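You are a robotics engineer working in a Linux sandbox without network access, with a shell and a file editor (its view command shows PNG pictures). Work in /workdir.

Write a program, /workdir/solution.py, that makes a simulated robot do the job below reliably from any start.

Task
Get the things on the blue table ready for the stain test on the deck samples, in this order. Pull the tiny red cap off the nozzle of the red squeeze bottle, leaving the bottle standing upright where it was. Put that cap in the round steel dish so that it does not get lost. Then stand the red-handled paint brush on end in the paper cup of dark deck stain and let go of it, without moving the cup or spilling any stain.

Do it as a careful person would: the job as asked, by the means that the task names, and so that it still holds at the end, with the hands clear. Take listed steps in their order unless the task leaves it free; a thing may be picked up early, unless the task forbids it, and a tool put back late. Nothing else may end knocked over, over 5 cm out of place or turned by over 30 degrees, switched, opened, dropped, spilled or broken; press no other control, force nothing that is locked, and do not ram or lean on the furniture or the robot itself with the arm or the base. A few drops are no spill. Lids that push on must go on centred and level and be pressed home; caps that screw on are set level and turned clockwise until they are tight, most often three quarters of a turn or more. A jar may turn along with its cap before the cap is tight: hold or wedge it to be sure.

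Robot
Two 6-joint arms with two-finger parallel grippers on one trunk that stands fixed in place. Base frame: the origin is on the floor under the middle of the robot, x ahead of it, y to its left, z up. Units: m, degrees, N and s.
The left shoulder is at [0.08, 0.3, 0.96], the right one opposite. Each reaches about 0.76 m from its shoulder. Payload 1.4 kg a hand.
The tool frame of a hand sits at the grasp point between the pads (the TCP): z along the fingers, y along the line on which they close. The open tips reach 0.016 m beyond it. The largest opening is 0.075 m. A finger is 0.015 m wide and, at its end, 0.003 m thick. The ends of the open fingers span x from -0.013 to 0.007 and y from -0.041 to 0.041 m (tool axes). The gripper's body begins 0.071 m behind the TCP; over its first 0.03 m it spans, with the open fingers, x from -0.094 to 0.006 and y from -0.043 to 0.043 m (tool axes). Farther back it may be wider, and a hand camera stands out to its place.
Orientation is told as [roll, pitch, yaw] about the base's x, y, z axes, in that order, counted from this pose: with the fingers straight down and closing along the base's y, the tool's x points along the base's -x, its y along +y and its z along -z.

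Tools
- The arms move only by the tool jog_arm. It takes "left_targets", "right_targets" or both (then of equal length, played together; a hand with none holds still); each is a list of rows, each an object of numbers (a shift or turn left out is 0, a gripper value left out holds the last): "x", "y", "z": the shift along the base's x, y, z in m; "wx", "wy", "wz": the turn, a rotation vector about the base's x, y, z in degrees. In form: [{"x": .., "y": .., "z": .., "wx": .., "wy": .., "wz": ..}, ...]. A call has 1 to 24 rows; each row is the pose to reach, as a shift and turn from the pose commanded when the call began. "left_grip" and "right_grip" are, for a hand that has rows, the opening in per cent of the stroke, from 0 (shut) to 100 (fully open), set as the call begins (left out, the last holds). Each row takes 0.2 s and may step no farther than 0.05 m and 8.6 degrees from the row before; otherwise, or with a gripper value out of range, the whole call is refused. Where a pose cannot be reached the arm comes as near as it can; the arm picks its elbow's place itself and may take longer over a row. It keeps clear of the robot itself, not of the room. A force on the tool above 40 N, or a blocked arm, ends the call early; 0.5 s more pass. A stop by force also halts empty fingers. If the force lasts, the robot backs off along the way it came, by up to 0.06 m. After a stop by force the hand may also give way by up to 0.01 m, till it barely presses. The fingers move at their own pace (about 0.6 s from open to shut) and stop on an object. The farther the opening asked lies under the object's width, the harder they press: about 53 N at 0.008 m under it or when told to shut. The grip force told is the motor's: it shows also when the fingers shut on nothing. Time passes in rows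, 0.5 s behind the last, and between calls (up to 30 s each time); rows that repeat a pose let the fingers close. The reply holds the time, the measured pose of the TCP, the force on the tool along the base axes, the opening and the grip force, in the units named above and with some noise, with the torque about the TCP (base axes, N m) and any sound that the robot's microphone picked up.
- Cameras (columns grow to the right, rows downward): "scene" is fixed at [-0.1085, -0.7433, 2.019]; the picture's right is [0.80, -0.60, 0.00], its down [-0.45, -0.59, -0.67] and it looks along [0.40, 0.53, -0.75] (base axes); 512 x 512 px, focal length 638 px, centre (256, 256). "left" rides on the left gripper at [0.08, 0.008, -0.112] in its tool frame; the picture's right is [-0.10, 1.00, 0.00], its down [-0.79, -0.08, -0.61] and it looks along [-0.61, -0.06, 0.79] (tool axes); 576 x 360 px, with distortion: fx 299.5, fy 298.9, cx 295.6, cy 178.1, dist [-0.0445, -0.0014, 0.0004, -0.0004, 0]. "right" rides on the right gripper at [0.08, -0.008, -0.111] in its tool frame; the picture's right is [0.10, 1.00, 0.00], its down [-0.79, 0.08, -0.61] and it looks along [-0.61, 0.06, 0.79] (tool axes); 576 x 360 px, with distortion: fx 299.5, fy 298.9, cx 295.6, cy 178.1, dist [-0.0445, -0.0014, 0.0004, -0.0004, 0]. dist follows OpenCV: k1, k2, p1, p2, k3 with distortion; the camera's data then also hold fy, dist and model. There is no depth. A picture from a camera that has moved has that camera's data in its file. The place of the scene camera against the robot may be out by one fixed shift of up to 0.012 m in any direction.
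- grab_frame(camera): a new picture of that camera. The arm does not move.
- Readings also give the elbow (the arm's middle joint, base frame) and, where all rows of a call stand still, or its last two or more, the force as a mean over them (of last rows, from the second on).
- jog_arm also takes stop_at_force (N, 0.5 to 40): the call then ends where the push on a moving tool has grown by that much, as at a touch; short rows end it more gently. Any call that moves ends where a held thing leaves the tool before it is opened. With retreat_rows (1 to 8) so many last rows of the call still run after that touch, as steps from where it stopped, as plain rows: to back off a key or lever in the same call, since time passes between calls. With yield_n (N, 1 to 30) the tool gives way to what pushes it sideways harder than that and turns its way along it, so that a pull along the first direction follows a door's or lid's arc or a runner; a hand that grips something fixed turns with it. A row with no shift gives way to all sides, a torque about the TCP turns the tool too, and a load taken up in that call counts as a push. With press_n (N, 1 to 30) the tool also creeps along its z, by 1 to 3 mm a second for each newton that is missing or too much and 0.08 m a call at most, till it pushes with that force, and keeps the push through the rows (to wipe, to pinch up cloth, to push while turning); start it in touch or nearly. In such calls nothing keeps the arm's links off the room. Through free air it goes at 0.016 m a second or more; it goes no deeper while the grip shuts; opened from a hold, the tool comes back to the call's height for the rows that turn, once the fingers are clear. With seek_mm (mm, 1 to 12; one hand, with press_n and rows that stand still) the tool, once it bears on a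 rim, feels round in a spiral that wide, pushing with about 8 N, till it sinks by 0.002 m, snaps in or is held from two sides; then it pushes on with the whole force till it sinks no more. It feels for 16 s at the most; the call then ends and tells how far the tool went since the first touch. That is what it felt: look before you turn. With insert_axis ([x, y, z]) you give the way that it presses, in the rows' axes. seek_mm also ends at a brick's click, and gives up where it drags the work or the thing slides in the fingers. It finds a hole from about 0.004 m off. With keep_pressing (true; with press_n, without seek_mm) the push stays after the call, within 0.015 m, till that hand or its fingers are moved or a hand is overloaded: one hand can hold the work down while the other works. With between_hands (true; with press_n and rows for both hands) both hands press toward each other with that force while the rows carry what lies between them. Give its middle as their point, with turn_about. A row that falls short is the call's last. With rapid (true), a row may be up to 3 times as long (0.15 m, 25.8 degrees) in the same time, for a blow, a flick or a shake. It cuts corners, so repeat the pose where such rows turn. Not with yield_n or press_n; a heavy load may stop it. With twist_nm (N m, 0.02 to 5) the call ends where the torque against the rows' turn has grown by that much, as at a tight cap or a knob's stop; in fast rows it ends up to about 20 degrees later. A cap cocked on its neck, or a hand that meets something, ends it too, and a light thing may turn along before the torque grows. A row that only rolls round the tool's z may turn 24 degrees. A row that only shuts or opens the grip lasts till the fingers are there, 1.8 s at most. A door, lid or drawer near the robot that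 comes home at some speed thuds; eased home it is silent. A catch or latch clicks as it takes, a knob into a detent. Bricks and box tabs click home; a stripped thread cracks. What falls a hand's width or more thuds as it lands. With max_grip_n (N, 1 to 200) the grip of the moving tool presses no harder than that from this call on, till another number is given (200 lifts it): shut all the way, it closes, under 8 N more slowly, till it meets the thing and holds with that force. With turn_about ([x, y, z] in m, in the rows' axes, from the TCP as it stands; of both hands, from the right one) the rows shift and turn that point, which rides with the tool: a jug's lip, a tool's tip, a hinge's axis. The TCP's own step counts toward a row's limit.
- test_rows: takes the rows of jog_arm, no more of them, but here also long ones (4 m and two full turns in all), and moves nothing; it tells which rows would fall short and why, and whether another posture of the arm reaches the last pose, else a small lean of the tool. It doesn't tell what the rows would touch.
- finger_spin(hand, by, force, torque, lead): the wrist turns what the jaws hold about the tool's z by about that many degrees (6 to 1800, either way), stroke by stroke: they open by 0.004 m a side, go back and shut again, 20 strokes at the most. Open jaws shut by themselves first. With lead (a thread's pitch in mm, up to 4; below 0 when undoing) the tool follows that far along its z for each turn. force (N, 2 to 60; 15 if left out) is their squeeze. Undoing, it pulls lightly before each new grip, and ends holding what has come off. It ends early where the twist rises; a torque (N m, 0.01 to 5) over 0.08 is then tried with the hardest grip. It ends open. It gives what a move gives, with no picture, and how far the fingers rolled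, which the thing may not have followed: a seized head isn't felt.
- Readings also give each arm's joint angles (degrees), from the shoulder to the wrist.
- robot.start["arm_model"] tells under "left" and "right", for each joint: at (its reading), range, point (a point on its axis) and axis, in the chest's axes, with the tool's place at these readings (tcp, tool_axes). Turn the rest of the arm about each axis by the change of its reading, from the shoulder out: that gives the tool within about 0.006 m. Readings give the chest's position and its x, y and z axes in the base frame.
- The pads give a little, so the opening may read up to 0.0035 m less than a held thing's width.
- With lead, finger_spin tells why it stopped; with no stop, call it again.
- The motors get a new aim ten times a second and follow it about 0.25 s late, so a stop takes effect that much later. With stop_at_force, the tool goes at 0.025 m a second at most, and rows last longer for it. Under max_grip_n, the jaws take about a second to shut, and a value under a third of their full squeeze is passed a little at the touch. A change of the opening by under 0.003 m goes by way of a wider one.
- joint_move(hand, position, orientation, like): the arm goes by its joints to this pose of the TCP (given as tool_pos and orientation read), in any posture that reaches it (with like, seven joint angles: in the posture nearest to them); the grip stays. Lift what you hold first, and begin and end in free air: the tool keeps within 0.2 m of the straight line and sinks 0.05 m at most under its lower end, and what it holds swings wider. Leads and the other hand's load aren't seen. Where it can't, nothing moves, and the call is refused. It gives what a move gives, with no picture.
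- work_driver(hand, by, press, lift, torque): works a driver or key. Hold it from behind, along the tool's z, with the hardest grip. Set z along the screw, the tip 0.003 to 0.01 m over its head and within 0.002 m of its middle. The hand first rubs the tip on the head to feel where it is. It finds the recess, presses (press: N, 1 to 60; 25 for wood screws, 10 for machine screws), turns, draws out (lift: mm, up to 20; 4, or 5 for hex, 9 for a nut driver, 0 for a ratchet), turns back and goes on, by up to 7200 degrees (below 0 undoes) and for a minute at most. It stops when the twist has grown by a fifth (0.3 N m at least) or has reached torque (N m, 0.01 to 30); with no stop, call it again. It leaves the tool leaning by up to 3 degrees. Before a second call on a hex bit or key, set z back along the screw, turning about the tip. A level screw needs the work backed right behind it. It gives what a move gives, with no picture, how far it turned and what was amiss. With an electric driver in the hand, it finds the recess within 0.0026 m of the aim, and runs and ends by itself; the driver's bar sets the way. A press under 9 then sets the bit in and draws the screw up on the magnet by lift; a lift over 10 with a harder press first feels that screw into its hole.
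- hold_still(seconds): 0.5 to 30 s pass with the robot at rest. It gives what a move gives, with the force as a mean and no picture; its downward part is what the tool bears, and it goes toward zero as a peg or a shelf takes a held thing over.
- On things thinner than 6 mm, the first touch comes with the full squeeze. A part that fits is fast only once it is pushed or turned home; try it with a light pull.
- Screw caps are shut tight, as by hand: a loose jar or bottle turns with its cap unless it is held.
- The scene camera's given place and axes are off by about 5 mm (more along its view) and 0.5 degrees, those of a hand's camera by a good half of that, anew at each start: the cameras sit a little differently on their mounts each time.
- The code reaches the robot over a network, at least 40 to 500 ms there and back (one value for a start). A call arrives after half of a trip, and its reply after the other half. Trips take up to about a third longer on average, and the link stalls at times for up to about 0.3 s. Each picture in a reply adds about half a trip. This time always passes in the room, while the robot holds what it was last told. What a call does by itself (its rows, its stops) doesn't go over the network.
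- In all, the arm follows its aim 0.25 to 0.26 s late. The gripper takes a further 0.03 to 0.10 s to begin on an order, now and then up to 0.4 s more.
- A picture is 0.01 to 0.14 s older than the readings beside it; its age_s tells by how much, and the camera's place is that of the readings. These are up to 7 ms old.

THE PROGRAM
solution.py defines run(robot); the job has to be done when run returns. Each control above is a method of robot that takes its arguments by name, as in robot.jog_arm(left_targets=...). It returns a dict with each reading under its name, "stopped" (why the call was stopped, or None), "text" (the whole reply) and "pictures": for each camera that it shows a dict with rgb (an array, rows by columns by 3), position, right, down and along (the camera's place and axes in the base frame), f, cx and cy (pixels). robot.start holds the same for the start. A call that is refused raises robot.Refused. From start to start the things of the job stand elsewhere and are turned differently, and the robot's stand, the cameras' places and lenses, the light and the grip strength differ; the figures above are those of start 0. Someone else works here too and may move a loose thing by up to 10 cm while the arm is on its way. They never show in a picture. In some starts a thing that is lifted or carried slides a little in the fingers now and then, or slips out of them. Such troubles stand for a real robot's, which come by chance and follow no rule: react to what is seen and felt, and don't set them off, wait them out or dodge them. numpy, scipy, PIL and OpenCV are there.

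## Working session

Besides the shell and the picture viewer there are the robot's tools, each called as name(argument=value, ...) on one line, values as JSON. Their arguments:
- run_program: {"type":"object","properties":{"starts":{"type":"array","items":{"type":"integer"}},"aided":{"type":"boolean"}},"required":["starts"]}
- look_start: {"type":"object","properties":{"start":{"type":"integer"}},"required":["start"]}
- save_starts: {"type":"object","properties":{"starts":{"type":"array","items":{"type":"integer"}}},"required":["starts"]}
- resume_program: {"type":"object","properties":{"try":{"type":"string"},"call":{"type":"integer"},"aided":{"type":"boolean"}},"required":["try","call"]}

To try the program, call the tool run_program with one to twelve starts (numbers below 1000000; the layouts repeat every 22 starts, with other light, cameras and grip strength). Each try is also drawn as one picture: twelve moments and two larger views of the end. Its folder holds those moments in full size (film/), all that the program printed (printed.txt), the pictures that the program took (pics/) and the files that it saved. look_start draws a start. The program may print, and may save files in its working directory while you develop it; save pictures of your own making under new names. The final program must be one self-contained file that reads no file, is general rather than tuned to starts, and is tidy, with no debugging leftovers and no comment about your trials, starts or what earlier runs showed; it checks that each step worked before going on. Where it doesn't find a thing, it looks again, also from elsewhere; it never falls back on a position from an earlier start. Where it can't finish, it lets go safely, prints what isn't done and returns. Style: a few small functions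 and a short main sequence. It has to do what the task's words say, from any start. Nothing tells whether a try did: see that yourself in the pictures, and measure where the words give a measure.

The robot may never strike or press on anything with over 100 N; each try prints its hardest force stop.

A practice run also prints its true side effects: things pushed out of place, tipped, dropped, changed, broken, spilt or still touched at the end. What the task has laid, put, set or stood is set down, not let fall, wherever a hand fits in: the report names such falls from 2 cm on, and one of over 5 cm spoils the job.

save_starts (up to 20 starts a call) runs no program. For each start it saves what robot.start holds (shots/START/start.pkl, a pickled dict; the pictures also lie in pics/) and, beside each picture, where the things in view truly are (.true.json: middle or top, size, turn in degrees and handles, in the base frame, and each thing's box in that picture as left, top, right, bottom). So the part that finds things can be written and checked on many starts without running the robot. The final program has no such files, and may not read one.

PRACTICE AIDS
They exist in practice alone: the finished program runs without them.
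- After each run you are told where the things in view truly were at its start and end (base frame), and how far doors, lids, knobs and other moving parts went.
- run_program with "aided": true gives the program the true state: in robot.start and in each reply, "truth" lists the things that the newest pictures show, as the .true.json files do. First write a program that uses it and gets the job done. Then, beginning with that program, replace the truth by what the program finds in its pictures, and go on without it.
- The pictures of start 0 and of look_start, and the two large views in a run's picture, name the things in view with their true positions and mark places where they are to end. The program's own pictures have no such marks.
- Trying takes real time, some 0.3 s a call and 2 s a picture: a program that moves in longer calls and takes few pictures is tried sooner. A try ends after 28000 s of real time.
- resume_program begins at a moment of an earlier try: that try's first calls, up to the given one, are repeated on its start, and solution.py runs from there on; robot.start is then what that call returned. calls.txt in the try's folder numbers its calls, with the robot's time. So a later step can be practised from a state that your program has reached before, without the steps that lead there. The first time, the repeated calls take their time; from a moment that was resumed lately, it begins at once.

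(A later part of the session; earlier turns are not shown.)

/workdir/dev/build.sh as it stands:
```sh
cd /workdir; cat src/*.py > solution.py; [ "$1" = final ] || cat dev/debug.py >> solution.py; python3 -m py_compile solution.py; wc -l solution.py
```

View /workdir/dev/s.png

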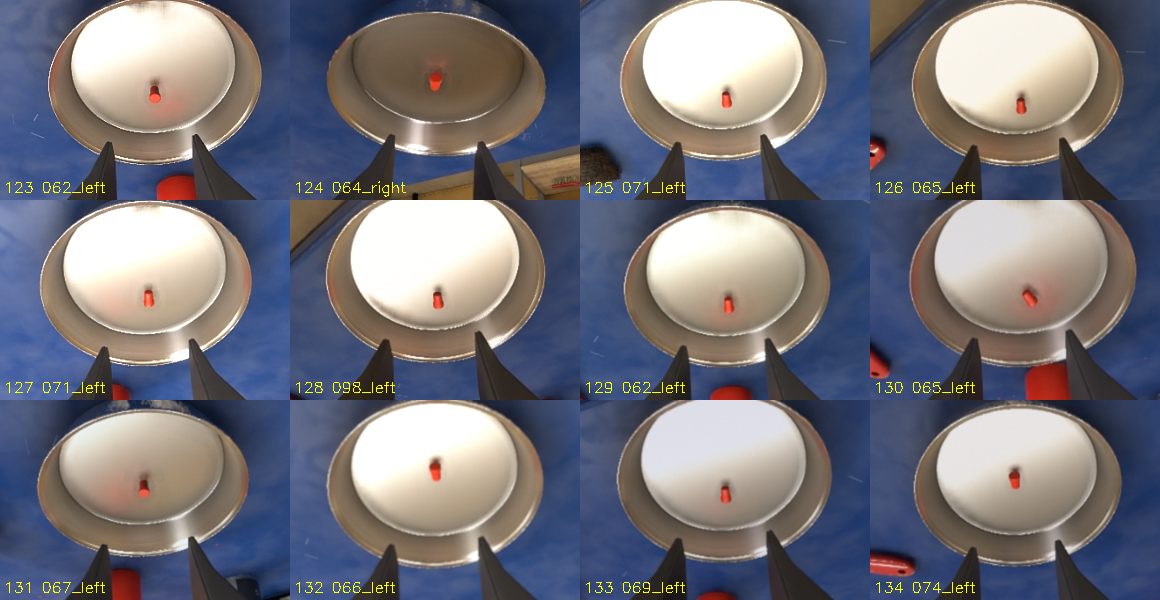

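View /workdir/dev/s.jpg

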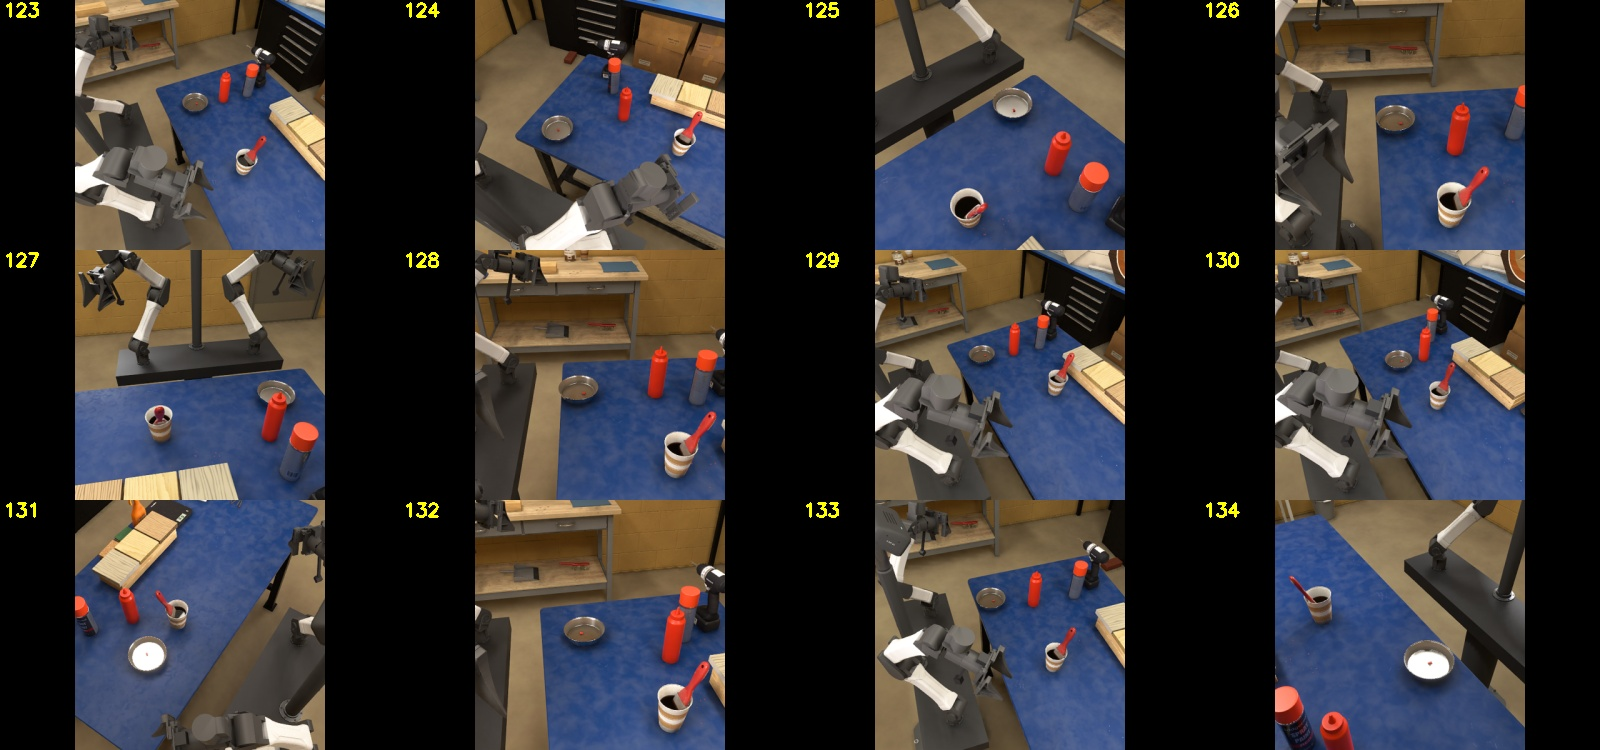

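run_program(starts=[135,136,137,138,139,140,142,143,144,1003,2007,3011])

```text
start 135: the program ran to its end; ended at 193 s after 129 calls; force stops 0; side effects: none; picture: runs/041_start135/film.png
truly, at the start (base frame, m): red squeeze bottle middle [0.665, 0.147, 1.006], turned -76.0 degrees; nozzle cap middle [0.665, 0.147, 1.119], turned -76.0 degrees; steel parts dish middle [0.512, 0.15, 0.921], turned -69.0 degrees; paint brush middle [0.403, -0.072, 0.908], turned -114.0 degrees; stain cup top [0.552, -0.142, 0.905], turned 77.0 degrees
truly, at the end (base frame, m): red squeeze bottle middle [0.665, 0.147, 1.006], turned -76.0 degrees; nozzle cap middle [0.509, 0.148, 0.918], turned -111.0 degrees; steel parts dish middle [0.512, 0.15, 0.921], turned -69.0 degrees; paint brush middle [0.576, -0.108, 1.009], turned -167.0 degrees; stain cup top [0.546, -0.115, 0.905], turned 77.0 degrees
truly, parts that move: drill clutch ring turns from 0 (shut) to 330 (open) degrees: 210 at the start, 210 to 210 on the way, 210 at the end; drill chuck turns from 0 (shut) to 360 (open) degrees: 0 at the start, 0 to 0 on the way, 0 at the end; drill direction switch slides from 0 (shut) to 6 (open) mm: 0 at the start, 0 to 0 on the way, 0 at the end; drill trigger slides from 0 (shut) to 8 (open) mm: -0 at the start, -0 to -0 on the way, -0 at the end
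Could not yet stand the brush in the cup: the brush has been moved.
Could not yet stand the brush in the cup: the cup has been moved.
All done.

start 136: the program ran to its end; ended at 326 s after 205 calls; force stops 0; side effects: none; picture: runs/041_start136/film.png
truly, at the start (base frame, m): red squeeze bottle middle [0.723, 0.073, 1.006], turned 103.0 degrees; nozzle cap middle [0.723, 0.073, 1.119], turned 103.0 degrees; steel parts dish middle [0.381, 0.248, 0.921], turned -48.0 degrees; paint brush middle [0.4, -0.124, 0.908], turned -97.0 degrees; stain cup top [0.669, -0.198, 0.905], turned -17.0 degrees
truly, at the end (base frame, m): red squeeze bottle middle [0.723, 0.073, 1.006], turned 103.0 degrees; steel parts dish middle [0.381, 0.248, 0.921], turned -48.0 degrees; paint brush middle [0.698, -0.194, 1.01], turned -171.0 degrees; stain cup top [0.669, -0.198, 0.905], turned -17.0 degrees
truly, parts that move: drill direction switch slides from 0 (shut) to 6 (open) mm: 0 at the start, 0 to 0 on the way, 0 at the end; drill clutch ring turns from 0 (shut) to 330 (open) degrees: 210 at the start, 210 to 210 on the way, 210 at the end; drill chuck turns from 0 (shut) to 360 (open) degrees: 0 at the start, 0 to 0 on the way, 0 at the end; drill trigger slides from 0 (shut) to 8 (open) mm: -0 at the start, -0 to -0 on the way, -0 at the end; stain remover spray trigger turns from 0 (shut) to 20 (open) degrees: -0 at the start, -0 to -0 on the way, -0 at the end
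Could not yet stand the brush in the cup: the brush has been moved.
Could not yet stand the brush in the cup: the brush slipped out of the fingers.
Could not yet stand the brush in the cup: the brush slipped out of the fingers.
All done.

start 137: the program ran to its end; ended at 144 s after 110 calls; force stops 0; side effects: none; picture: runs/041_start137/film.png
truly, at the start (base frame, m): red squeeze bottle middle [0.604, -0.018, 1.006], turned -77.0 degrees; nozzle cap middle [0.604, -0.018, 1.119], turned -77.0 degrees; steel parts dish middle [0.44, 0.014, 0.921], turned -155.0 degrees; paint brush middle [0.495, -0.246, 0.908], turned -138.0 degrees; stain cup top [0.526, -0.417, 0.905], turned -127.0 degrees; cup of deck stain middle [0.526, -0.417, 0.956], turned -127.0 degrees
truly, at the end (base frame, m): red squeeze bottle middle [0.604, -0.019, 1.006], turned -77.0 degrees; nozzle cap middle [0.441, 0.013, 0.918], turned -133.0 degrees; steel parts dish middle [0.44, 0.014, 0.921], turned -155.0 degrees; paint brush middle [0.555, -0.423, 1.009], turned 168.0 degrees; stain cup top [0.526, -0.417, 0.905], turned -127.0 degrees; cup of deck stain middle [0.526, -0.417, 0.956], turned -127.0 degrees
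truly, parts that move: drill clutch ring turns from 0 (shut) to 330 (open) degrees: 210 at the start, 210 to 210 on the way, 210 at the end; drill direction switch slides from 0 (shut) to 6 (open) mm: 0 at the start, 0 to 0 on the way, 0 at the end; drill chuck turns from 0 (shut) to 360 (open) degrees: 0 at the start, 0 to 0 on the way, 0 at the end; drill trigger slides from 0 (shut) to 8 (open) mm: -0 at the start, -0 to -0 on the way, -0 at the end
All done.

start 138: the program ran to its end; ended at 147 s after 112 calls; force stops 0; side effects: none; picture: runs/041_start138/film.png
truly, at the start (base frame, m): red squeeze bottle middle [0.747, -0.036, 1.006], turned -109.0 degrees; steel parts dish middle [0.471, 0.036, 0.921], turned -150.0 degrees; paint brush middle [0.431, -0.15, 0.908], turned -159.0 degrees; stain cup top [0.564, -0.356, 0.905], turned -120.0 degrees; cup of deck stain middle [0.564, -0.356, 0.956], turned -120.0 degrees
truly, at the end (base frame, m): red squeeze bottle middle [0.747, -0.036, 1.006], turned -109.0 degrees; steel parts dish middle [0.471, 0.036, 0.921], turned -150.0 degrees; paint brush middle [0.594, -0.358, 1.009], turned 177.0 degrees; stain cup top [0.564, -0.356, 0.905], turned -120.0 degrees
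truly, parts that move: drill direction switch slides from 0 (shut) to 6 (open) mm: 0 at the start, 0 to 0 on the way, 0 at the end; drill trigger slides from 0 (shut) to 8 (open) mm: -0 at the start, -0 to -0 on the way, -0 at the end; drill clutch ring turns from 0 (shut) to 330 (open) degrees: 210 at the start, 210 to 210 on the way, 210 at the end; drill chuck turns from 0 (shut) to 360 (open) degrees: 0 at the start, 0 to 0 on the way, 0 at the end
All done.

start 139: the program ran to its end; ended at 198 s after 132 calls; force stops 0; side effects: none; picture: runs/041_start139/film.png
truly, at the start (base frame, m): red squeeze bottle middle [0.698, 0.028, 1.006], turned 141.0 degrees; nozzle cap middle [0.698, 0.028, 1.119], turned 141.0 degrees; steel parts dish middle [0.392, 0.229, 0.921], turned 80.0 degrees; paint brush middle [0.468, -0.124, 0.908], turned -33.0 degrees; cup of deck stain middle [0.565, -0.3, 0.956], turned 87.0 degrees
truly, at the end (base frame, m): red squeeze bottle middle [0.698, 0.028, 0.995]; steel parts dish middle [0.392, 0.229, 0.921], turned 80.0 degrees; paint brush middle [0.595, -0.301, 1.009], turned 178.0 degrees; stain cup top [0.565, -0.3, 0.905], turned 87.0 degrees
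truly, parts that move: drill direction switch slides from 0 (shut) to 6 (open) mm: 0 at the start, 0 to 0 on the way, 0 at the end; drill trigger slides from 0 (shut) to 8 (open) mm: -0 at the start, -0 to -0 on the way, -0 at the end; drill chuck turns from 0 (shut) to 360 (open) degrees: 0 at the start, 0 to 0 on the way, 0 at the end; drill clutch ring turns from 0 (shut) to 330 (open) degrees: 210 at the start, 210 to 210 on the way, 210 at the end; stain remover spray trigger turns from 0 (shut) to 20 (open) degrees: -0 at the start, -0 to -0 on the way, -0 at the end
All done.

start 140: the program ran to its end; ended at 223 s after 143 calls; force stops 0; side effects: none; picture: runs/041_start140/film.png
truly, at the start (base frame, m): red squeeze bottle middle [0.679, 0.071, 1.006], turned -134.0 degrees; steel parts dish middle [0.433, 0.167, 0.921], turned -10.0 degrees; paint brush middle [0.494, -0.077, 0.908], turned -151.0 degrees; cup of deck stain middle [0.56, -0.338, 0.956], turned 126.0 degrees
truly, at the end (base frame, m): red squeeze bottle middle [0.679, 0.071, 1.006], turned -134.0 degrees; steel parts dish middle [0.433, 0.167, 0.921], turned -10.0 degrees; paint brush middle [0.589, -0.343, 1.01], turned 171.0 degrees; stain cup top [0.56, -0.338, 0.905], turned 126.0 degrees
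truly, parts that move: drill chuck turns from 0 (shut) to 360 (open) degrees: 0 at the start, 0 to 0 on the way, 0 at the end; drill clutch ring turns from 0 (shut) to 330 (open) degrees: 210 at the start, 210 to 210 on the way, 210 at the end; drill direction switch slides from 0 (shut) to 6 (open) mm: 0 at the start, 0 to 0 on the way, 0 at the end; drill trigger slides from 0 (shut) to 8 (open) mm: -0 at the start, -0 to -0 on the way, -0 at the end
Could not yet stand the brush in the cup: the brush has been moved.
All done.

start 142: the program ran to its end; ended at 196 s after 108 calls; force stops 0; side effects: none; picture: runs/041_start142/film.png
truly, at the start (base frame, m): red squeeze bottle middle [0.704, 0.296, 1.006], turned -103.0 degrees; steel parts dish middle [0.525, 0.231, 0.921], turned 172.0 degrees; paint brush middle [0.377, -0.138, 0.908], turned 105.0 degrees; stain cup top [0.578, -0.197, 0.905], turned -7.0 degrees; cup of deck stain middle [0.578, -0.197, 0.956], turned -7.0 degrees
truly, at the end (base frame, m): red squeeze bottle middle [0.704, 0.296, 1.006], turned -103.0 degrees; steel parts dish middle [0.525, 0.231, 0.921], turned 172.0 degrees; paint brush middle [0.607, -0.192, 1.009], turned -170.0 degrees; stain cup top [0.578, -0.197, 0.905], turned -7.0 degrees
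truly, parts that move: drill chuck turns from 0 (shut) to 360 (open) degrees: 0 at the start, 0 to 0 on the way, 0 at the end; drill clutch ring turns from 0 (shut) to 330 (open) degrees: 210 at the start, 210 to 210 on the way, 210 at the end; drill trigger slides from 0 (shut) to 8 (open) mm: -0 at the start, -0 to -0 on the way, -0 at the end; drill direction switch slides from 0 (shut) to 6 (open) mm: 0 at the start, 0 to 0 on the way, 0 at the end
All done.

start 143: the program ran to its end; ended at 278 s after 149 calls; force stops 0; side effects: none; picture: runs/041_start143/film.png
truly, at the start (base frame, m): red squeeze bottle middle [0.801, 0.212, 1.006], turned -88.0 degrees; nozzle cap middle [0.801, 0.212, 1.119], turned -88.0 degrees; steel parts dish middle [0.42, 0.071, 0.921], turned -146.0 degrees; paint brush middle [0.508, -0.166, 0.908], turned -144.0 degrees; stain cup top [0.697, -0.241, 0.905], turned -149.0 degrees; cup of deck stain middle [0.697, -0.241, 0.956], turned -149.0 degrees
truly, at the end (base frame, m): red squeeze bottle middle [0.803, 0.212, 1.006], turned -91.0 degrees; nozzle cap middle [0.408, 0.08, 0.918], turned -124.0 degrees; steel parts dish middle [0.42, 0.071, 0.921], turned -146.0 degrees; paint brush middle [0.726, -0.239, 1.01], turned -176.0 degrees; stain cup top [0.697, -0.241, 0.905], turned -149.0 degrees
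truly, parts that move: drill clutch ring turns from 0 (shut) to 330 (open) degrees: 210 at the start, 210 to 210 on the way, 210 at the end; drill direction switch slides from 0 (shut) to 6 (open) mm: 0 at the start, 0 to 0 on the way, 0 at the end; drill chuck turns from 0 (shut) to 360 (open) degrees: 0 at the start, 0 to 0 on the way, 0 at the end; stain remover spray trigger turns from 0 (shut) to 20 (open) degrees: -0 at the start, -0 to -0 on the way, -0 at the end
Could not yet pull the cap off the bottle: the left arm was stopped: stopped in row 1 (left hand): the arm was blocked; the commanded pose is now the measured one.
All done.

start 144: the program ran to its end; ended at 161 s after 127 calls; force stops 0; side effects: none; picture: runs/041_start144/film.png
truly, at the start (base frame, m): red squeeze bottle middle [0.654, 0.133, 1.006], turned -92.0 degrees; steel parts dish middle [0.455, 0.199, 0.921], turned -87.0 degrees; paint brush middle [0.43, -0.055, 0.908], turned 110.0 degrees; cup of deck stain middle [0.686, -0.322, 0.956], turned -122.0 degrees
truly, at the end (base frame, m): red squeeze bottle middle [0.654, 0.133, 1.006], turned -92.0 degrees; steel parts dish middle [0.455, 0.199, 0.921], turned -87.0 degrees; paint brush middle [0.715, -0.321, 1.01], turned -177.0 degrees; stain cup top [0.686, -0.322, 0.905], turned -122.0 degrees
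truly, parts that move: drill chuck turns from 0 (shut) to 360 (open) degrees: 0 at the start, 0 to 0 on the way, 0 at the end; drill clutch ring turns from 0 (shut) to 330 (open) degrees: 210 at the start, 210 to 210 on the way, 210 at the end; drill direction switch slides from 0 (shut) to 6 (open) mm: 0 at the start, 0 to 0 on the way, 0 at the end; drill trigger slides from 0 (shut) to 8 (open) mm: -0 at the start, -0 to -0 on the way, -0 at the end; stain remover spray trigger turns from 0 (shut) to 20 (open) degrees: -0 at the start, -0 to -0 on the way, -0 at the end
Could not yet stand the brush in the cup: the brush has been moved.
All done.

start 1003: the program ran to its end; ended at 187 s after 117 calls; force stops 0; side effects: none; picture: runs/041_start1003/film.png
truly, at the start (base frame, m): red squeeze bottle middle [0.649, 0.181, 1.006], turned 60.0 degrees; nozzle cap middle [0.649, 0.181, 1.119], turned 60.0 degrees; steel parts dish middle [0.469, 0.203, 0.921], turned 161.0 degrees; paint brush middle [0.351, -0.191, 0.908], turned -85.0 degrees; stain cup top [0.505, -0.269, 0.905], turned 36.0 degrees; cup of deck stain middle [0.505, -0.269, 0.956], turned 36.0 degrees
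truly, at the end (base frame, m): red squeeze bottle middle [0.649, 0.181, 1.006], turned 60.0 degrees; nozzle cap middle [0.483, 0.198, 0.918], turned 67.0 degrees; steel parts dish middle [0.469, 0.203, 0.921], turned 161.0 degrees; paint brush middle [0.534, -0.265, 1.01], turned -171.0 degrees; stain cup top [0.505, -0.269, 0.905], turned 36.0 degrees; cup of deck stain middle [0.505, -0.269, 0.956], turned 36.0 degrees
truly, parts that move: drill chuck turns from 0 (shut) to 360 (open) degrees: 0 at the start, 0 to 0 on the way, 0 at the end; drill direction switch slides from 0 (shut) to 6 (open) mm: 0 at the start, 0 to 0 on the way, 0 at the end; drill trigger slides from 0 (shut) to 8 (open) mm: -0 at the start, -0 to -0 on the way, -0 at the end; drill clutch ring turns from 0 (shut) to 330 (open) degrees: 210 at the start, 210 to 210 on the way, 210 at the end
Could not yet stand the brush in the cup: the brush has been moved.
All done.

start 2007: the program ran to its end; ended at 254 s after 157 calls; force stops 0; side effects: none; picture: runs/041_start2007/film.png
truly, at the start (base frame, m): red squeeze bottle middle [0.604, -0.018, 1.006], turned -77.0 degrees; nozzle cap middle [0.604, -0.018, 1.119], turned -77.0 degrees; steel parts dish middle [0.44, 0.014, 0.921], turned -155.0 degrees; paint brush middle [0.495, -0.246, 0.908], turned -138.0 degrees; stain cup top [0.526, -0.417, 0.905], turned -127.0 degrees; cup of deck stain middle [0.526, -0.417, 0.956], turned -127.0 degrees
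truly, at the end (base frame, m): red squeeze bottle middle [0.606, -0.015, 1.006], turned -74.0 degrees; steel parts dish middle [0.44, 0.014, 0.921], turned -155.0 degrees; paint brush middle [0.556, -0.423, 1.009], turned 168.0 degrees; stain cup top [0.526, -0.417, 0.905], turned -127.0 degrees; cup of deck stain middle [0.526, -0.417, 0.956], turned -127.0 degrees
truly, parts that move: drill clutch ring turns from 0 (shut) to 330 (open) degrees: 210 at the start, 210 to 210 on the way, 210 at the end; drill direction switch slides from 0 (shut) to 6 (open) mm: 0 at the start, 0 to 0 on the way, 0 at the end; drill chuck turns from 0 (shut) to 360 (open) degrees: 0 at the start, 0 to 0 on the way, 0 at the end; drill trigger slides from 0 (shut) to 8 (open) mm: -0 at the start, -0 to -0 on the way, -0 at the end
Could not yet pull the cap off the bottle: the cap did not come off.
Could not yet stand the brush in the cup: the brush has been moved.
All done.

start 3011: the program ran to its end; ended at 193 s after 138 calls; force stops 0; side effects: none; picture: runs/041_start3011/film.png
truly, at the start (base frame, m): red squeeze bottle middle [0.636, 0.189, 1.006], turned 141.0 degrees; steel parts dish middle [0.444, 0.233, 0.921], turned -34.0 degrees; paint brush middle [0.492, 0.008, 0.908], turned 164.0 degrees; stain cup top [0.66, -0.172, 0.905], turned -3.0 degrees
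truly, at the end (base frame, m): red squeeze bottle middle [0.636, 0.189, 1.006], turned 141.0 degrees; steel parts dish middle [0.444, 0.233, 0.921], turned -34.0 degrees; paint brush middle [0.69, -0.166, 1.009], turned -169.0 degrees; stain cup top [0.66, -0.172, 0.905], turned -3.0 degrees
truly, parts that move: drill chuck turns from 0 (shut) to 360 (open) degrees: 0 at the start, 0 to 0 on the way, 0 at the end; drill clutch ring turns from 0 (shut) to 330 (open) degrees: 210 at the start, 210 to 210 on the way, 210 at the end; drill direction switch slides from 0 (shut) to 6 (open) mm: 0 at the start, 0 to 0 on the way, 0 at the end; drill trigger slides from 0 (shut) to 8 (open) mm: -0 at the start, -0 to -0 on the way, -0 at the end; stain remover spray trigger turns from 0 (shut) to 20 (open) degrees: -0 at the start, -0 to -0 on the way, -0 at the end
All done.
```

View /workdir/runs/041_start135/film.png

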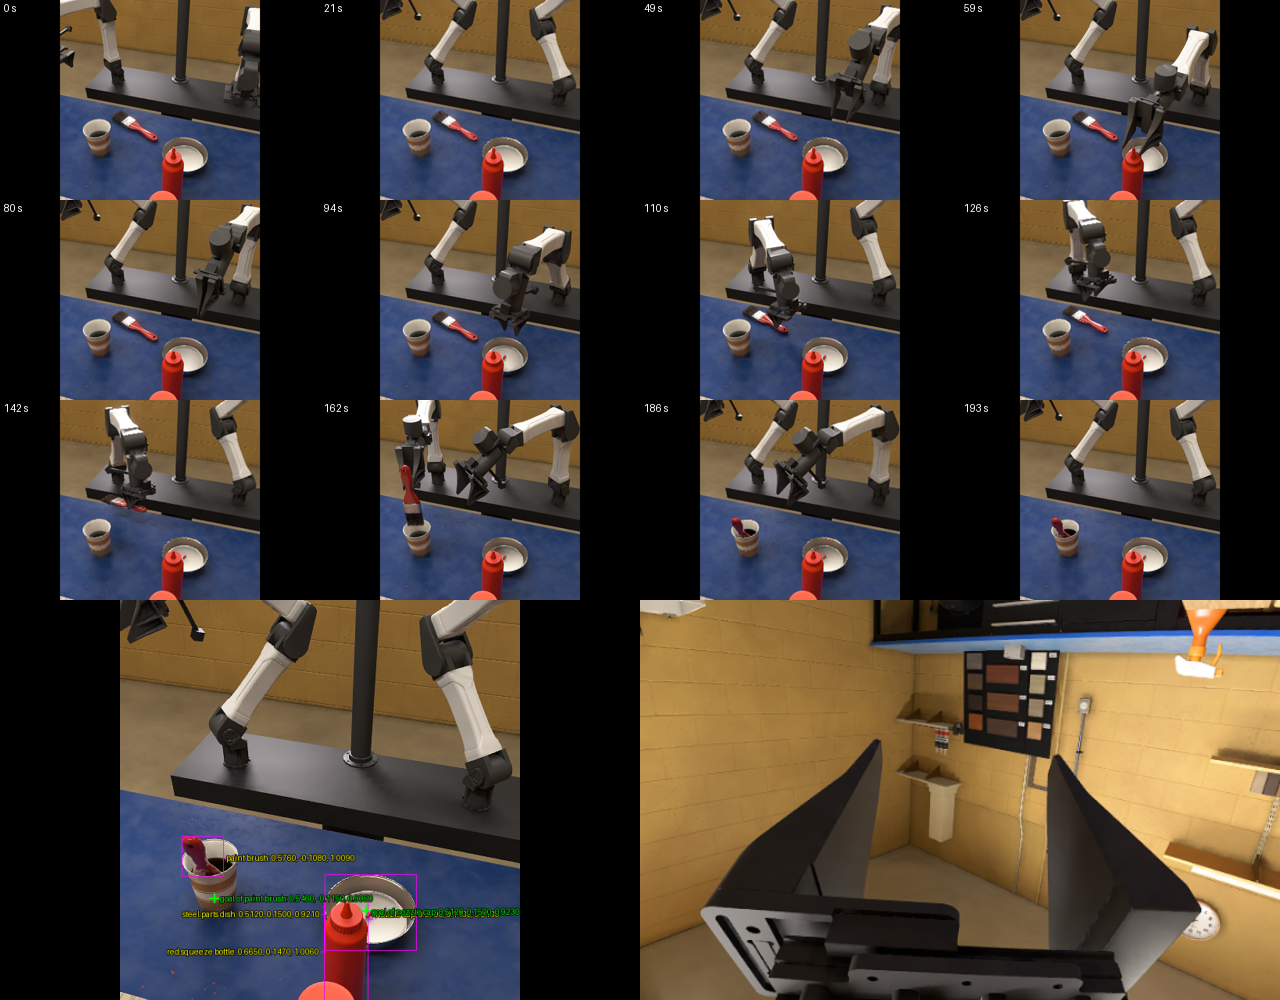

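```bash
cd /workdir; sed -n 58,130p runs/041_start135/calls.txt | awk '{printf "%s:%s:%s ",$1,$2,substr($4,1,1)}'; echo; ls runs/041_start135/pics/*.png | sed 's#.*/##' | tr '\n' ' '
```

```text
58:91.2:j 59:93.8:j 60:94.0:g 61:94.5:g 62:98.8:j 63:99.1:g 64:99.6:g 65:102.1:j 66:106.5:j 67:106.7:g 68:107.1:g 69:109.4:j 70:109.6:g 71:110.0:g 72:112.6:j 73:118.1:j 74:118.4:g 75:118.9:g 76:121.3:j 77:125.6:j 78:125.9:g 79:126.3:g 80:128.5:j 81:128.8:g 82:129.2:g 83:130.8:j 84:131.8:j 85:132.7:j 86:133.0:g 87:133.4:g 88:134.8:j 89:135.8:j 90:136.8:j 91:137.7:j 92:139.7:j 93:141.9:j 94:142.2:g 95:148.0:j 96:151.1:j 97:152.9:j 98:158.2:j 99:158.4:g 100:158.9:g 101:159.3:g 102:161.1:j 103:161.3:g 104:161.7:g 105:162.1:g 106:164.5:j 107:164.8:g 108:165.2:g 109:165.6:g 110:167.9:j 111:168.2:g 112:168.6:g 113:169.1:g 114:171.8:j 115:172.8:j 116:173.1:g 117:173.5:g 118:174.0:g 119:175.6:j 120:176.5:j 121:178.5:j 122:180.4:j 123:182.4:j 124:186.4:j 125:186.7:g 126:187.1:g 127:192.4:j 128:192.7:g 129:193.2:g 
000_left.png 000_right.png 000_scene.png 004_scene.png 006_left.png 007_left.png 010_left.png 012_left.png 016_right.png 017_right.png 020_right.png 022_right.png 025_scene.png 029_left.png 030_scene.png 032_left.png 033_scene.png 035_left.png 036_scene.png 039_left.png 040_scene.png 051_left.png 053_left.png 059_left.png 060_scene.png 061_scene.png 063_left.png 064_scene.png 070_left.png 071_scene.png 073_scene.png 074_scene.png 078_right.png 079_scene.png 081_right.png 082_scene.png 086_scene.png 087_scene.png 091_right.png 092_scene.png 094_right.png 095_scene.png 099_right.png 100_scene.png 108_scene.png 114_left.png 115_scene.png 116_right.png 118_left.png 119_scene.png 120_right.png 122_left.png 123_scene.png 124_right.png 126_left.png 127_scene.png 128_right.png 131_left.png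 132_scene.png 133_right.png 141_left.png 142_scene.png 144_scene.png 145_scene.png 
```

```bash
cd /workdir; python3 - <<'EOF'
import cv2,numpy as np
d='runs/041_start135/pics/'
A=[cv2.imread(d+f'{n:03d}_scene.png')[130:400,30:200] for n in (115,119,123,127,132,142,145)]
A=[cv2.resize(a,None,fx=1.3,fy=1.3) for a in A]
B=[cv2.imread(d+f'{n:03d}_left.png')[0:280,185:406] for n in (114,118,122,126,131,141)]
B.append(B[0]*0)
for t,ns in ((A,(115,119,123,127,132,142,145)),(B,(114,118,122,126,131,141,0))):
    for a,n in zip(t,ns): cv2.putText(a,str(n),(3,14),0,.5,(0,255,255),1)
cv2.imwrite('dev/s.png',np.vstack([np.hstack(A),np.hstack(B)]))
EOF
```

```text
(no output)
```

View /workdir/dev/s.png

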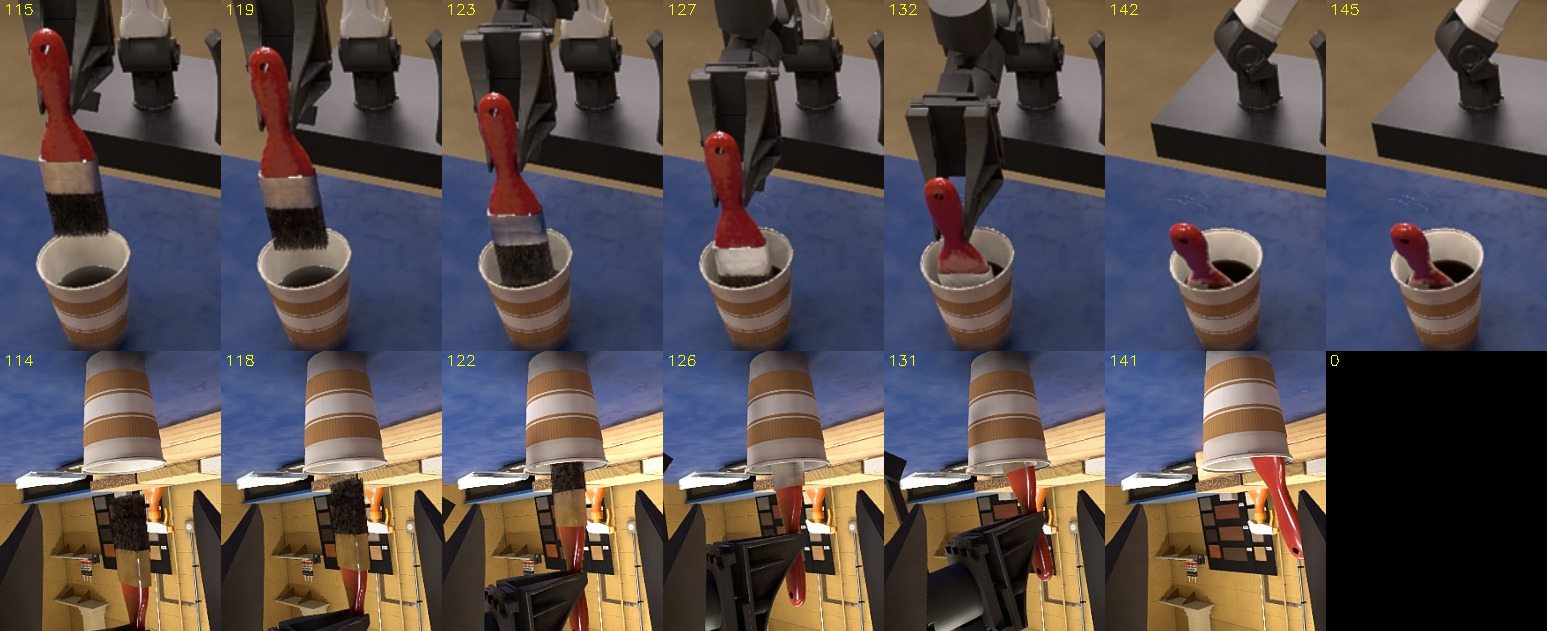

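```bash
cd /workdir; sh dev/build.sh
```

```text
1248 solution.py
```

run_program(starts=[135,143,136,2007])

```text
start 135: the program ran to its end; ended at 178 s after 121 calls; force stops 0; side effects: none; picture: runs/042_start135/film.png
truly, at the start (base frame, m): red squeeze bottle middle [0.665, 0.147, 1.006], turned -76.0 degrees; nozzle cap middle [0.665, 0.147, 1.119], turned -76.0 degrees; steel parts dish middle [0.512, 0.15, 0.921], turned -69.0 degrees; paint brush middle [0.403, -0.072, 0.908], turned -114.0 degrees; stain cup top [0.552, -0.142, 0.905], turned 77.0 degrees
truly, at the end (base frame, m): red squeeze bottle middle [0.665, 0.147, 1.006], turned -76.0 degrees; nozzle cap middle [0.521, 0.146, 0.92], turned -132.0 degrees; steel parts dish middle [0.512, 0.15, 0.921], turned -69.0 degrees; paint brush middle [0.579, -0.132, 1.01], turned -161.0 degrees; stain cup top [0.552, -0.142, 0.905], turned 76.0 degrees
truly, parts that move: drill clutch ring turns from 0 (shut) to 330 (open) degrees: 210 at the start, 210 to 210 on the way, 210 at the end; drill chuck turns from 0 (shut) to 360 (open) degrees: 0 at the start, 0 to 0 on the way, 0 at the end; drill direction switch slides from 0 (shut) to 6 (open) mm: 0 at the start, 0 to 0 on the way, 0 at the end; drill trigger slides from 0 (shut) to 8 (open) mm: -0 at the start, -0 to -0 on the way, -0 at the end
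All done.

start 143: the program ran to its end; ended at 271 s after 144 calls; force stops 0; side effects: none; picture: runs/042_start143/film.png
truly, at the start (base frame, m): red squeeze bottle middle [0.801, 0.212, 1.006], turned -88.0 degrees; nozzle cap middle [0.801, 0.212, 1.119], turned -88.0 degrees; steel parts dish middle [0.42, 0.071, 0.921], turned -146.0 degrees; paint brush middle [0.508, -0.166, 0.908], turned -144.0 degrees; stain cup top [0.697, -0.241, 0.905], turned -149.0 degrees; cup of deck stain middle [0.697, -0.241, 0.956], turned -149.0 degrees
truly, at the end (base frame, m): red squeeze bottle middle [0.795, 0.209, 1.006], turned -88.0 degrees; nozzle cap middle [0.415, 0.076, 0.92], turned -172.0 degrees; steel parts dish middle [0.42, 0.071, 0.921], turned -146.0 degrees; paint brush middle [0.726, -0.239, 1.01], turned -176.0 degrees; stain cup top [0.697, -0.241, 0.905], turned -149.0 degrees
truly, parts that move: drill clutch ring turns from 0 (shut) to 330 (open) degrees: 210 at the start, 210 to 210 on the way, 210 at the end; drill direction switch slides from 0 (shut) to 6 (open) mm: 0 at the start, 0 to 0 on the way, 0 at the end; drill chuck turns from 0 (shut) to 360 (open) degrees: 0 at the start, 0 to 0 on the way, 0 at the end; stain remover spray trigger turns from 0 (shut) to 20 (open) degrees: -0 at the start, -0 to -0 on the way, -0 at the end
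at call 46: Could not yet pull the cap off the bottle: the left arm was stopped: stopped in row 1 (left hand): the arm was blocked; the commanded pose is now the measured one.
All done.

start 136: the program ran to its end; ended at 255 s after 153 calls; force stops 0; side effects: none; picture: runs/042_start136/film.png
truly, at the start (base frame, m): red squeeze bottle middle [0.723, 0.073, 1.006], turned 103.0 degrees; nozzle cap middle [0.723, 0.073, 1.119], turned 103.0 degrees; steel parts dish middle [0.381, 0.248, 0.921], turned -48.0 degrees; paint brush middle [0.4, -0.124, 0.908], turned -97.0 degrees; stain cup top [0.669, -0.198, 0.905], turned -17.0 degrees
truly, at the end (base frame, m): red squeeze bottle middle [0.723, 0.073, 1.006], turned 103.0 degrees; steel parts dish middle [0.381, 0.248, 0.921], turned -48.0 degrees; paint brush middle [0.698, -0.196, 1.01], turned -175.0 degrees; stain cup top [0.67, -0.199, 0.905], turned -16.0 degrees
truly, parts that move: drill direction switch slides from 0 (shut) to 6 (open) mm: 0 at the start, 0 to 0 on the way, 0 at the end; drill clutch ring turns from 0 (shut) to 330 (open) degrees: 210 at the start, 210 to 210 on the way, 210 at the end; drill chuck turns from 0 (shut) to 360 (open) degrees: 0 at the start, 0 to 0 on the way, 0 at the end; drill trigger slides from 0 (shut) to 8 (open) mm: -0 at the start, -0 to -0 on the way, -0 at the end; stain remover spray trigger turns from 0 (shut) to 20 (open) degrees: -0 at the start, -0 to -0 on the way, -0 at the end
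at call 68: Could not yet stand the brush in the cup: the brush has been moved.
All done.

start 2007: the program ran to its end; ended at 194 s after 118 calls; force stops 0; side effects: none; picture: runs/042_start2007/film.png
truly, at the start (base frame, m): red squeeze bottle middle [0.604, -0.018, 1.006], turned -77.0 degrees; nozzle cap middle [0.604, -0.018, 1.119], turned -77.0 degrees; steel parts dish middle [0.44, 0.014, 0.921], turned -155.0 degrees; paint brush middle [0.495, -0.246, 0.908], turned -138.0 degrees; stain cup top [0.526, -0.417, 0.905], turned -127.0 degrees; cup of deck stain middle [0.526, -0.417, 0.956], turned -127.0 degrees
truly, at the end (base frame, m): red squeeze bottle middle [0.604, -0.018, 1.006], turned -77.0 degrees; steel parts dish middle [0.44, 0.014, 0.921], turned -155.0 degrees; paint brush middle [0.556, -0.424, 1.009], turned 166.0 degrees; stain cup top [0.526, -0.417, 0.905], turned -127.0 degrees; cup of deck stain middle [0.526, -0.417, 0.956], turned -127.0 degrees
truly, parts that move: drill clutch ring turns from 0 (shut) to 330 (open) degrees: 210 at the start, 210 to 210 on the way, 210 at the end; drill direction switch slides from 0 (shut) to 6 (open) mm: 0 at the start, 0 to 0 on the way, 0 at the end; drill chuck turns from 0 (shut) to 360 (open) degrees: 0 at the start, 0 to 0 on the way, 0 at the end; drill trigger slides from 0 (shut) to 8 (open) mm: -0 at the start, -0 to -0 on the way, -0 at the end
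All done.
```

```bash
cd /workdir; sed -n 18,75p runs/042_start143/trace.txt | cut -c1-250; cat > solution.py <<'EOF'
def run(robot):
    s = robot.start
    print({k: v for k, v in s.items() if k.startswith("right") or k in ("clock", "stopped", "heard")})
    print(s.get("text", "")[:900])
    for c in ("scene", "left", "right"):
        robot.grab_frame(camera=c)
EOF
```

```text
32 pull_cap left calls 2 miss [-1.1  0.3  0.2] [-0.1 -0.3 -0. ] F [-6.6, 0.0, 0.6] t 68.9 w 0.0451
34 pull_cap/watch/locate ['bottle'] [[0.76], [0.91]] d [[0.2, 0.1, 0.0]] [-0.9  2.2 -1.8  2.1 -0.7 -4.4]
34 pull_cap/pinch_cap left calls 0 miss [ 0.9 -0.2  0.5]
35 pull_cap/pinch_cap left grip 0 0.0069 37.9
36 pull_cap/tug/nozzle_height/nozzle_height ['bottle'] [[0.72]] d [[0.3, 0.9, -1.9]]
36 nozzle_height -7.1 z 1118.3
37 pull_cap/tug left calls 1 miss [  0.6  -0.3 -18.1] [ 0.2  2.4 -0. ] F [-5.3, 0.9, -2.3] t 78.2 w 0.0069
38 pull_cap/tug left calls 1 miss [ 1.   0.1 -4.3] [0.1 0.9 0.1] F [-16.5, 2.3, -3.4] t 79.6 w 0.0069
39 pull_cap/tug left calls 1 miss [ 1.3 -0.2 -3.2] [0.1 0.8 0.1] F [-0.7, -0.1, -1.1] t 80.9 w 0.007
40 pull_cap/tug left calls 1 miss [ 1.4  0.3 -3.9] [ 0.2  0.6 -0.2] F [1.3, -0.1, -0.3] t 82.1 w 0.0069
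41 pull_cap/tug left calls 1 miss [ 1.  -0.3 -3.3] [ 0.1  0.5 -0. ] F [10.8, -2.1, 1.4] t 83.4 w 0.007
42 pull_cap/tug left calls 1 miss [ 1.1 -0.2 -4.4] [ 0.2  0.4 -0.1] F [-1.3, 0.0, 0.0] t 84.6 w 0.007
43 pull_cap/tug left calls 1 miss [ 1.  -0.2 -3.7] [0.1 0.5 0. ] F [-2.0, -0.4, -2.2] t 85.8 w 0.0074
44 pull_cap/tug left calls 1 miss [ 0.9 -0.2 -3.6] [0.  0.5 0.1] F [1.1, -0.7, -1.0] t 87.1 w 0.0074
45 pull_cap/tug left calls 1 miss [ 0.7 -0.4 -3.4] [0.1 0.4 0. ] F [7.0, -1.6, -2.5] t 88.3 w 0.0074
46 !! pull_cap/tug/move/move/follow/jog {'stopped': 'stopped in row 1 (left hand): the arm was blocked; the commanded pose is now the measured one'}
46 TROUBLE pull_cap/tug/move/move/follow/jog the left arm was stopped: stopped in row 1 (left hand): the arm was blocked; the commanded pose is now the measured one
47 !! stand_clear/lift/follow/jog {'heard': 'pop'}
48 pull_cap/require/refresh/locate ['bottle'] [[1.0]] d [[-5.8, -2.8, 0.0]]
48 pull_cap/require/refresh/locate ['dish'] [[0.73]] d [[-0.1, 0.0, 0.0]]
48 pull_cap/require/refresh/locate ['cup'] [[1.0]] d [[0.0, -0.0, 0.0]]
48 pull_cap/require/refresh/locate ['brush'] [[0.99]] d [[-0.0, -0.0, 0.0]]
49 put_cap_in_dish/require/refresh/locate ['bottle'] [[1.0]] d [[-0.0, 0.0, 0.0]]
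49 put_cap_in_dish/require/refresh/locate ['dish'] [[0.73]] d [[-0.0, -0.0, 0.0]]
49 put_cap_in_dish/require/refresh/locate ['cup'] [[1.0]] d [[-0.0, -0.0, 0.0]]
49 put_cap_in_dish/require/refresh/locate ['brush'] [[0.98]] d [[-0.0, 0.0, 0.0]]
53 put_cap_in_dish/watch/locate ['dish'] [[1.0], [0.89]] d [[0.4, -0.3, 0.0]] [-1.3  1.6 -1.2  2.9 -0.6 -4.4]
55 put_cap_in_dish/set_down left calls 2 miss [-1.4 -1.5  0.2] [-0.  -0.1 -0. ] F [-4.5, 3.7, -1.9] t 108.9 w 0.0074
56 put_cap_in_dish/set_down left calls 1 miss [ 0.9 -0.6 -0.1] [ 0. -0. -0.] F [0.1, -0.9, 2.1] t 110.5 w 0.0074
56 put_cap_in_dish/set_down/let_go relax lead [ 0.7  1.7 -7.7] [ 0.5  0.6 -0.2] moved [0. 0. 0.]
57 put_cap_in_dish/set_down/let_go left grip 0.04 0.0403 0.0
58 put_cap_in_dish left calls 1 miss [ -0.2   0.5 -10.8] [ 0.8  1.2 -0. ] F [-1.2, 0.8, -3.4] t 115.4 w 0.0403
60 put_cap_in_dish/watch/locate ['dish'] [[0.99], [0.88]] d [[-0.2, 0.2, 0.0]] [-1.2  1.5 -1.   2.8 -0.7 -4.4]
60 specks [([0.4156, 0.0809, 0.917], 0.0)]
62 stand_brush/require/refresh/locate ['bottle'] [[1.0]] d [[-0.0, 0.0, 0.0]]
62 stand_brush/require/refresh/locate ['dish'] [[0.89]] d [[-0.1, 0.1, 0.0]]
62 stand_brush/require/refresh/locate ['cup'] [[1.0]] d [[0.0, 0.0, 0.0]]
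62 stand_brush/require/refresh/locate ['brush'] [[0.99]] d [[-0.0, -0.0, 0.0]]
63 stand_brush/fetch_brush/require/refresh/locate ['bottle'] [[1.0]] d [[0.0, -0.0, 0.0]]
63 stand_brush/fetch_brush/require/refresh/locate ['dish'] [[0.88]] d [[-0.0, -0.0, 0.0]]
63 stand_brush/fetch_brush/require/refresh/locate ['cup'] [[1.0]] d [[-0.0, -0.0, 0.0]]
63 stand_brush/fetch_brush/require/refresh/locate ['brush'] [[0.99]] d [[-0.0, -0.0, 0.0]]
64 stand_brush/fetch_brush/turn_brush/pick_brush/reach_down right grip 0.055 0.0549 0.1
67 stand_brush/fetch_brush/turn_brush/pick_brush/reach_down/watch/locate ['brush'] [[0.89], [0.99]] d [[1.3, 1.1, 0.0]] [ 1.5 -1.4  1.3 -2.8  1.3  0.6]
68 stand_brush/fetch_brush/turn_brush/pick_brush/reach_down right calls 1 miss [2.7 0.7 4.4] [ 0.3 -0.5  0.3] F [-5.6, -0.8, 0.1] t 138.9 w 0.0549
70 stand_brush/fetch_brush/turn_brush/pick_brush/reach_down/watch/locate ['brush'] [[0.87], [0.94]] d [[1.7, 1.2, 0.0]] [ 1.3 -1.3  1.8 -3.6  0.7  0.4]
73 stand_brush/fetch_brush/turn_brush/pick_brush/reach_down right calls 3 miss [ 0.2  0.6 -2.2] [ 0.1 -0.1 -0.1] F [-0.5, -0.2, -0.8] t 144.5 w 0.0549
75 stand_brush/fetch_brush/turn_brush/pick_brush/reach_down/watch/locate ['brush'] [[0.91], [0.7]] d [[1.2, 1.2, 0.0]] [ 1.2 -1.5  2.3 -4.3  0.2  0.6]
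77 stand_brush/fetch_brush/turn_brush/pick_brush/reach_down right calls 2 miss [-1.   0.3  0.3] [-0.2  0.2  0.1] F [-11.7, -3.9, -2.7] t 148.8 w 0.0549
78 stand_brush/fetch_brush/turn_brush/pick_brush right grip 0 0.0234 58.3
83 stand_brush/fetch_brush/turn_brush/lay_down/set_down right calls 2 miss [-1.4  0.8  1.5] [-0.2 -0.5 -0.1] F [0.7, 1.0, 0.5] t 164.9 w 0.0234
84 stand_brush/fetch_brush/turn_brush/lay_down/set_down right calls 1 miss [ 1.1  0.  -0.1] [-0.  -0.1 -0.2] F [-1.6, 0.3, 1.9] t 166.6 w 0.0234
84 stand_brush/fetch_brush/turn_brush/lay_down/set_down/let_go relax lead [ 0.9  0.3 -2.4] [-0.2  0.4  0.8] moved [0. 0. 0.]
85 stand_brush/fetch_brush/turn_brush/lay_down/set_down/let_go right grip 0.055 0.0555 0.0
88 stand_brush/fetch_brush/turn_brush/require/refresh/locate ['bottle'] [[1.0]] d [[-0.0, -0.0, 0.0]]
88 stand_brush/fetch_brush/turn_brush/require/refresh/locate ['dish'] [[0.89]] d [[0.0, -0.0, 0.0]]
88 stand_brush/fetch_brush/turn_brush/require/refresh/locate ['cup'] [[1.0]] d [[-0.0, -0.0, 0.0]]
88 stand_brush/fetch_brush/turn_brush/require/refresh/locate ['brush'] [[0.96]] d [[-1.2, 2.6, 0.0]]
```

resume_program(try="runs/041_start135", call=121)

```text
start 135: the program ran to its end; ended at 180 s after 3 calls; force stops 0; side effects: stain brush is still touched; picture: runs/043_start135/film.png
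truly, at the start (base frame, m): red squeeze bottle middle [0.665, 0.147, 1.006], turned -76.0 degrees; nozzle cap middle [0.665, 0.147, 1.119], turned -76.0 degrees; steel parts dish middle [0.512, 0.15, 0.921], turned -69.0 degrees; paint brush middle [0.403, -0.072, 0.908], turned -114.0 degrees; stain cup top [0.552, -0.142, 0.905], turned 77.0 degrees
truly, at the end (base frame, m): red squeeze bottle middle [0.665, 0.147, 1.006], turned -76.0 degrees; nozzle cap middle [0.509, 0.148, 0.918], turned -111.0 degrees; steel parts dish middle [0.512, 0.15, 0.921], turned -69.0 degrees; paint brush middle [0.552, -0.103, 1.031], turned -127.0 degrees; stain cup top [0.546, -0.115, 0.905], turned 77.0 degrees; cup of deck stain middle [0.546, -0.115, 0.956], turned 77.0 degrees; plastic deck sample middle [0.877, -0.112, 0.988], turned -89.0 degrees; red can cap middle [0.808, 0.162, 1.082], turned -165.0 degrees; treated pine sample middle [0.877, -0.258, 0.988], turned -90.0 degrees; spray paint can middle [0.808, 0.162, 0.991], turned -165.0 degrees; pine plank middle [0.882, -0.267, 0.957], turned -90.0 degrees; pine plank middle [0.881, -0.268, 0.919], turned -90.0 degrees
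{'stopped': None, 'clock': 178.5, 'right_tool_pos': [0.5496, -0.1032, 1.0727], 'right_orientation': [-39.9, -82.9, 59.9], 'right_force': [2.2, -0.4, -0.9], 'right_torque': [-0.06, -0.04, 0.07], 'right_grip_width': 0.0244, 'right_grip_force': 50.9, 'right_joint angles': [23.4, 7.5, 0.0, 115.3, -27.4, 93.6, -4.2], 'right_elbow': [0.1087, -0.2803, 1.2198], "right joints allow a turn about the tool's z of": [120.0, -110.0]}
clock: 178.5
left_tool_pos: [0.4135, -0.0166, 1.0542]
left_orientation: [1.5, -52.4, -44.2]
left_force: [-0.7, 0.5, 1.0]
left_torque: [0.04, 0.06, -0.06]
left_grip_width: 0.0745
left_grip_force: 0.1
left_joint angles: [41.9, 8.5, 0.0, 91.9, 27.1, 89.7, -1.4]
left_elbow: [0.1035, 0.2616, 1.2222]
right_tool_pos: [0.5496, -0.1032, 1.0727]
right_orientation: [-39.9, -82.9, 59.9]
right_force: [2.2, -0.4, -0.9]
right_torque: [-0.06, -0.04, 0.07]
right_grip_width: 0.0244
right_grip_force: 50.9
right_joint angles: [23.4, 7.5, 0.0, 115.3, -27.4, 93.6, -4.2]
right_elbow: [0.1087, -0.2803, 1.2198]
right joints allow a turn about the tool's z of: [120.0, -110.0]
chest position: [-0.0001, -0.0002, 0.9599]
chest axes: [[1.0, 0.0, 0.0], [0.0, 1.0, 0.0], [0.0, 0.0, 1.0]]
```

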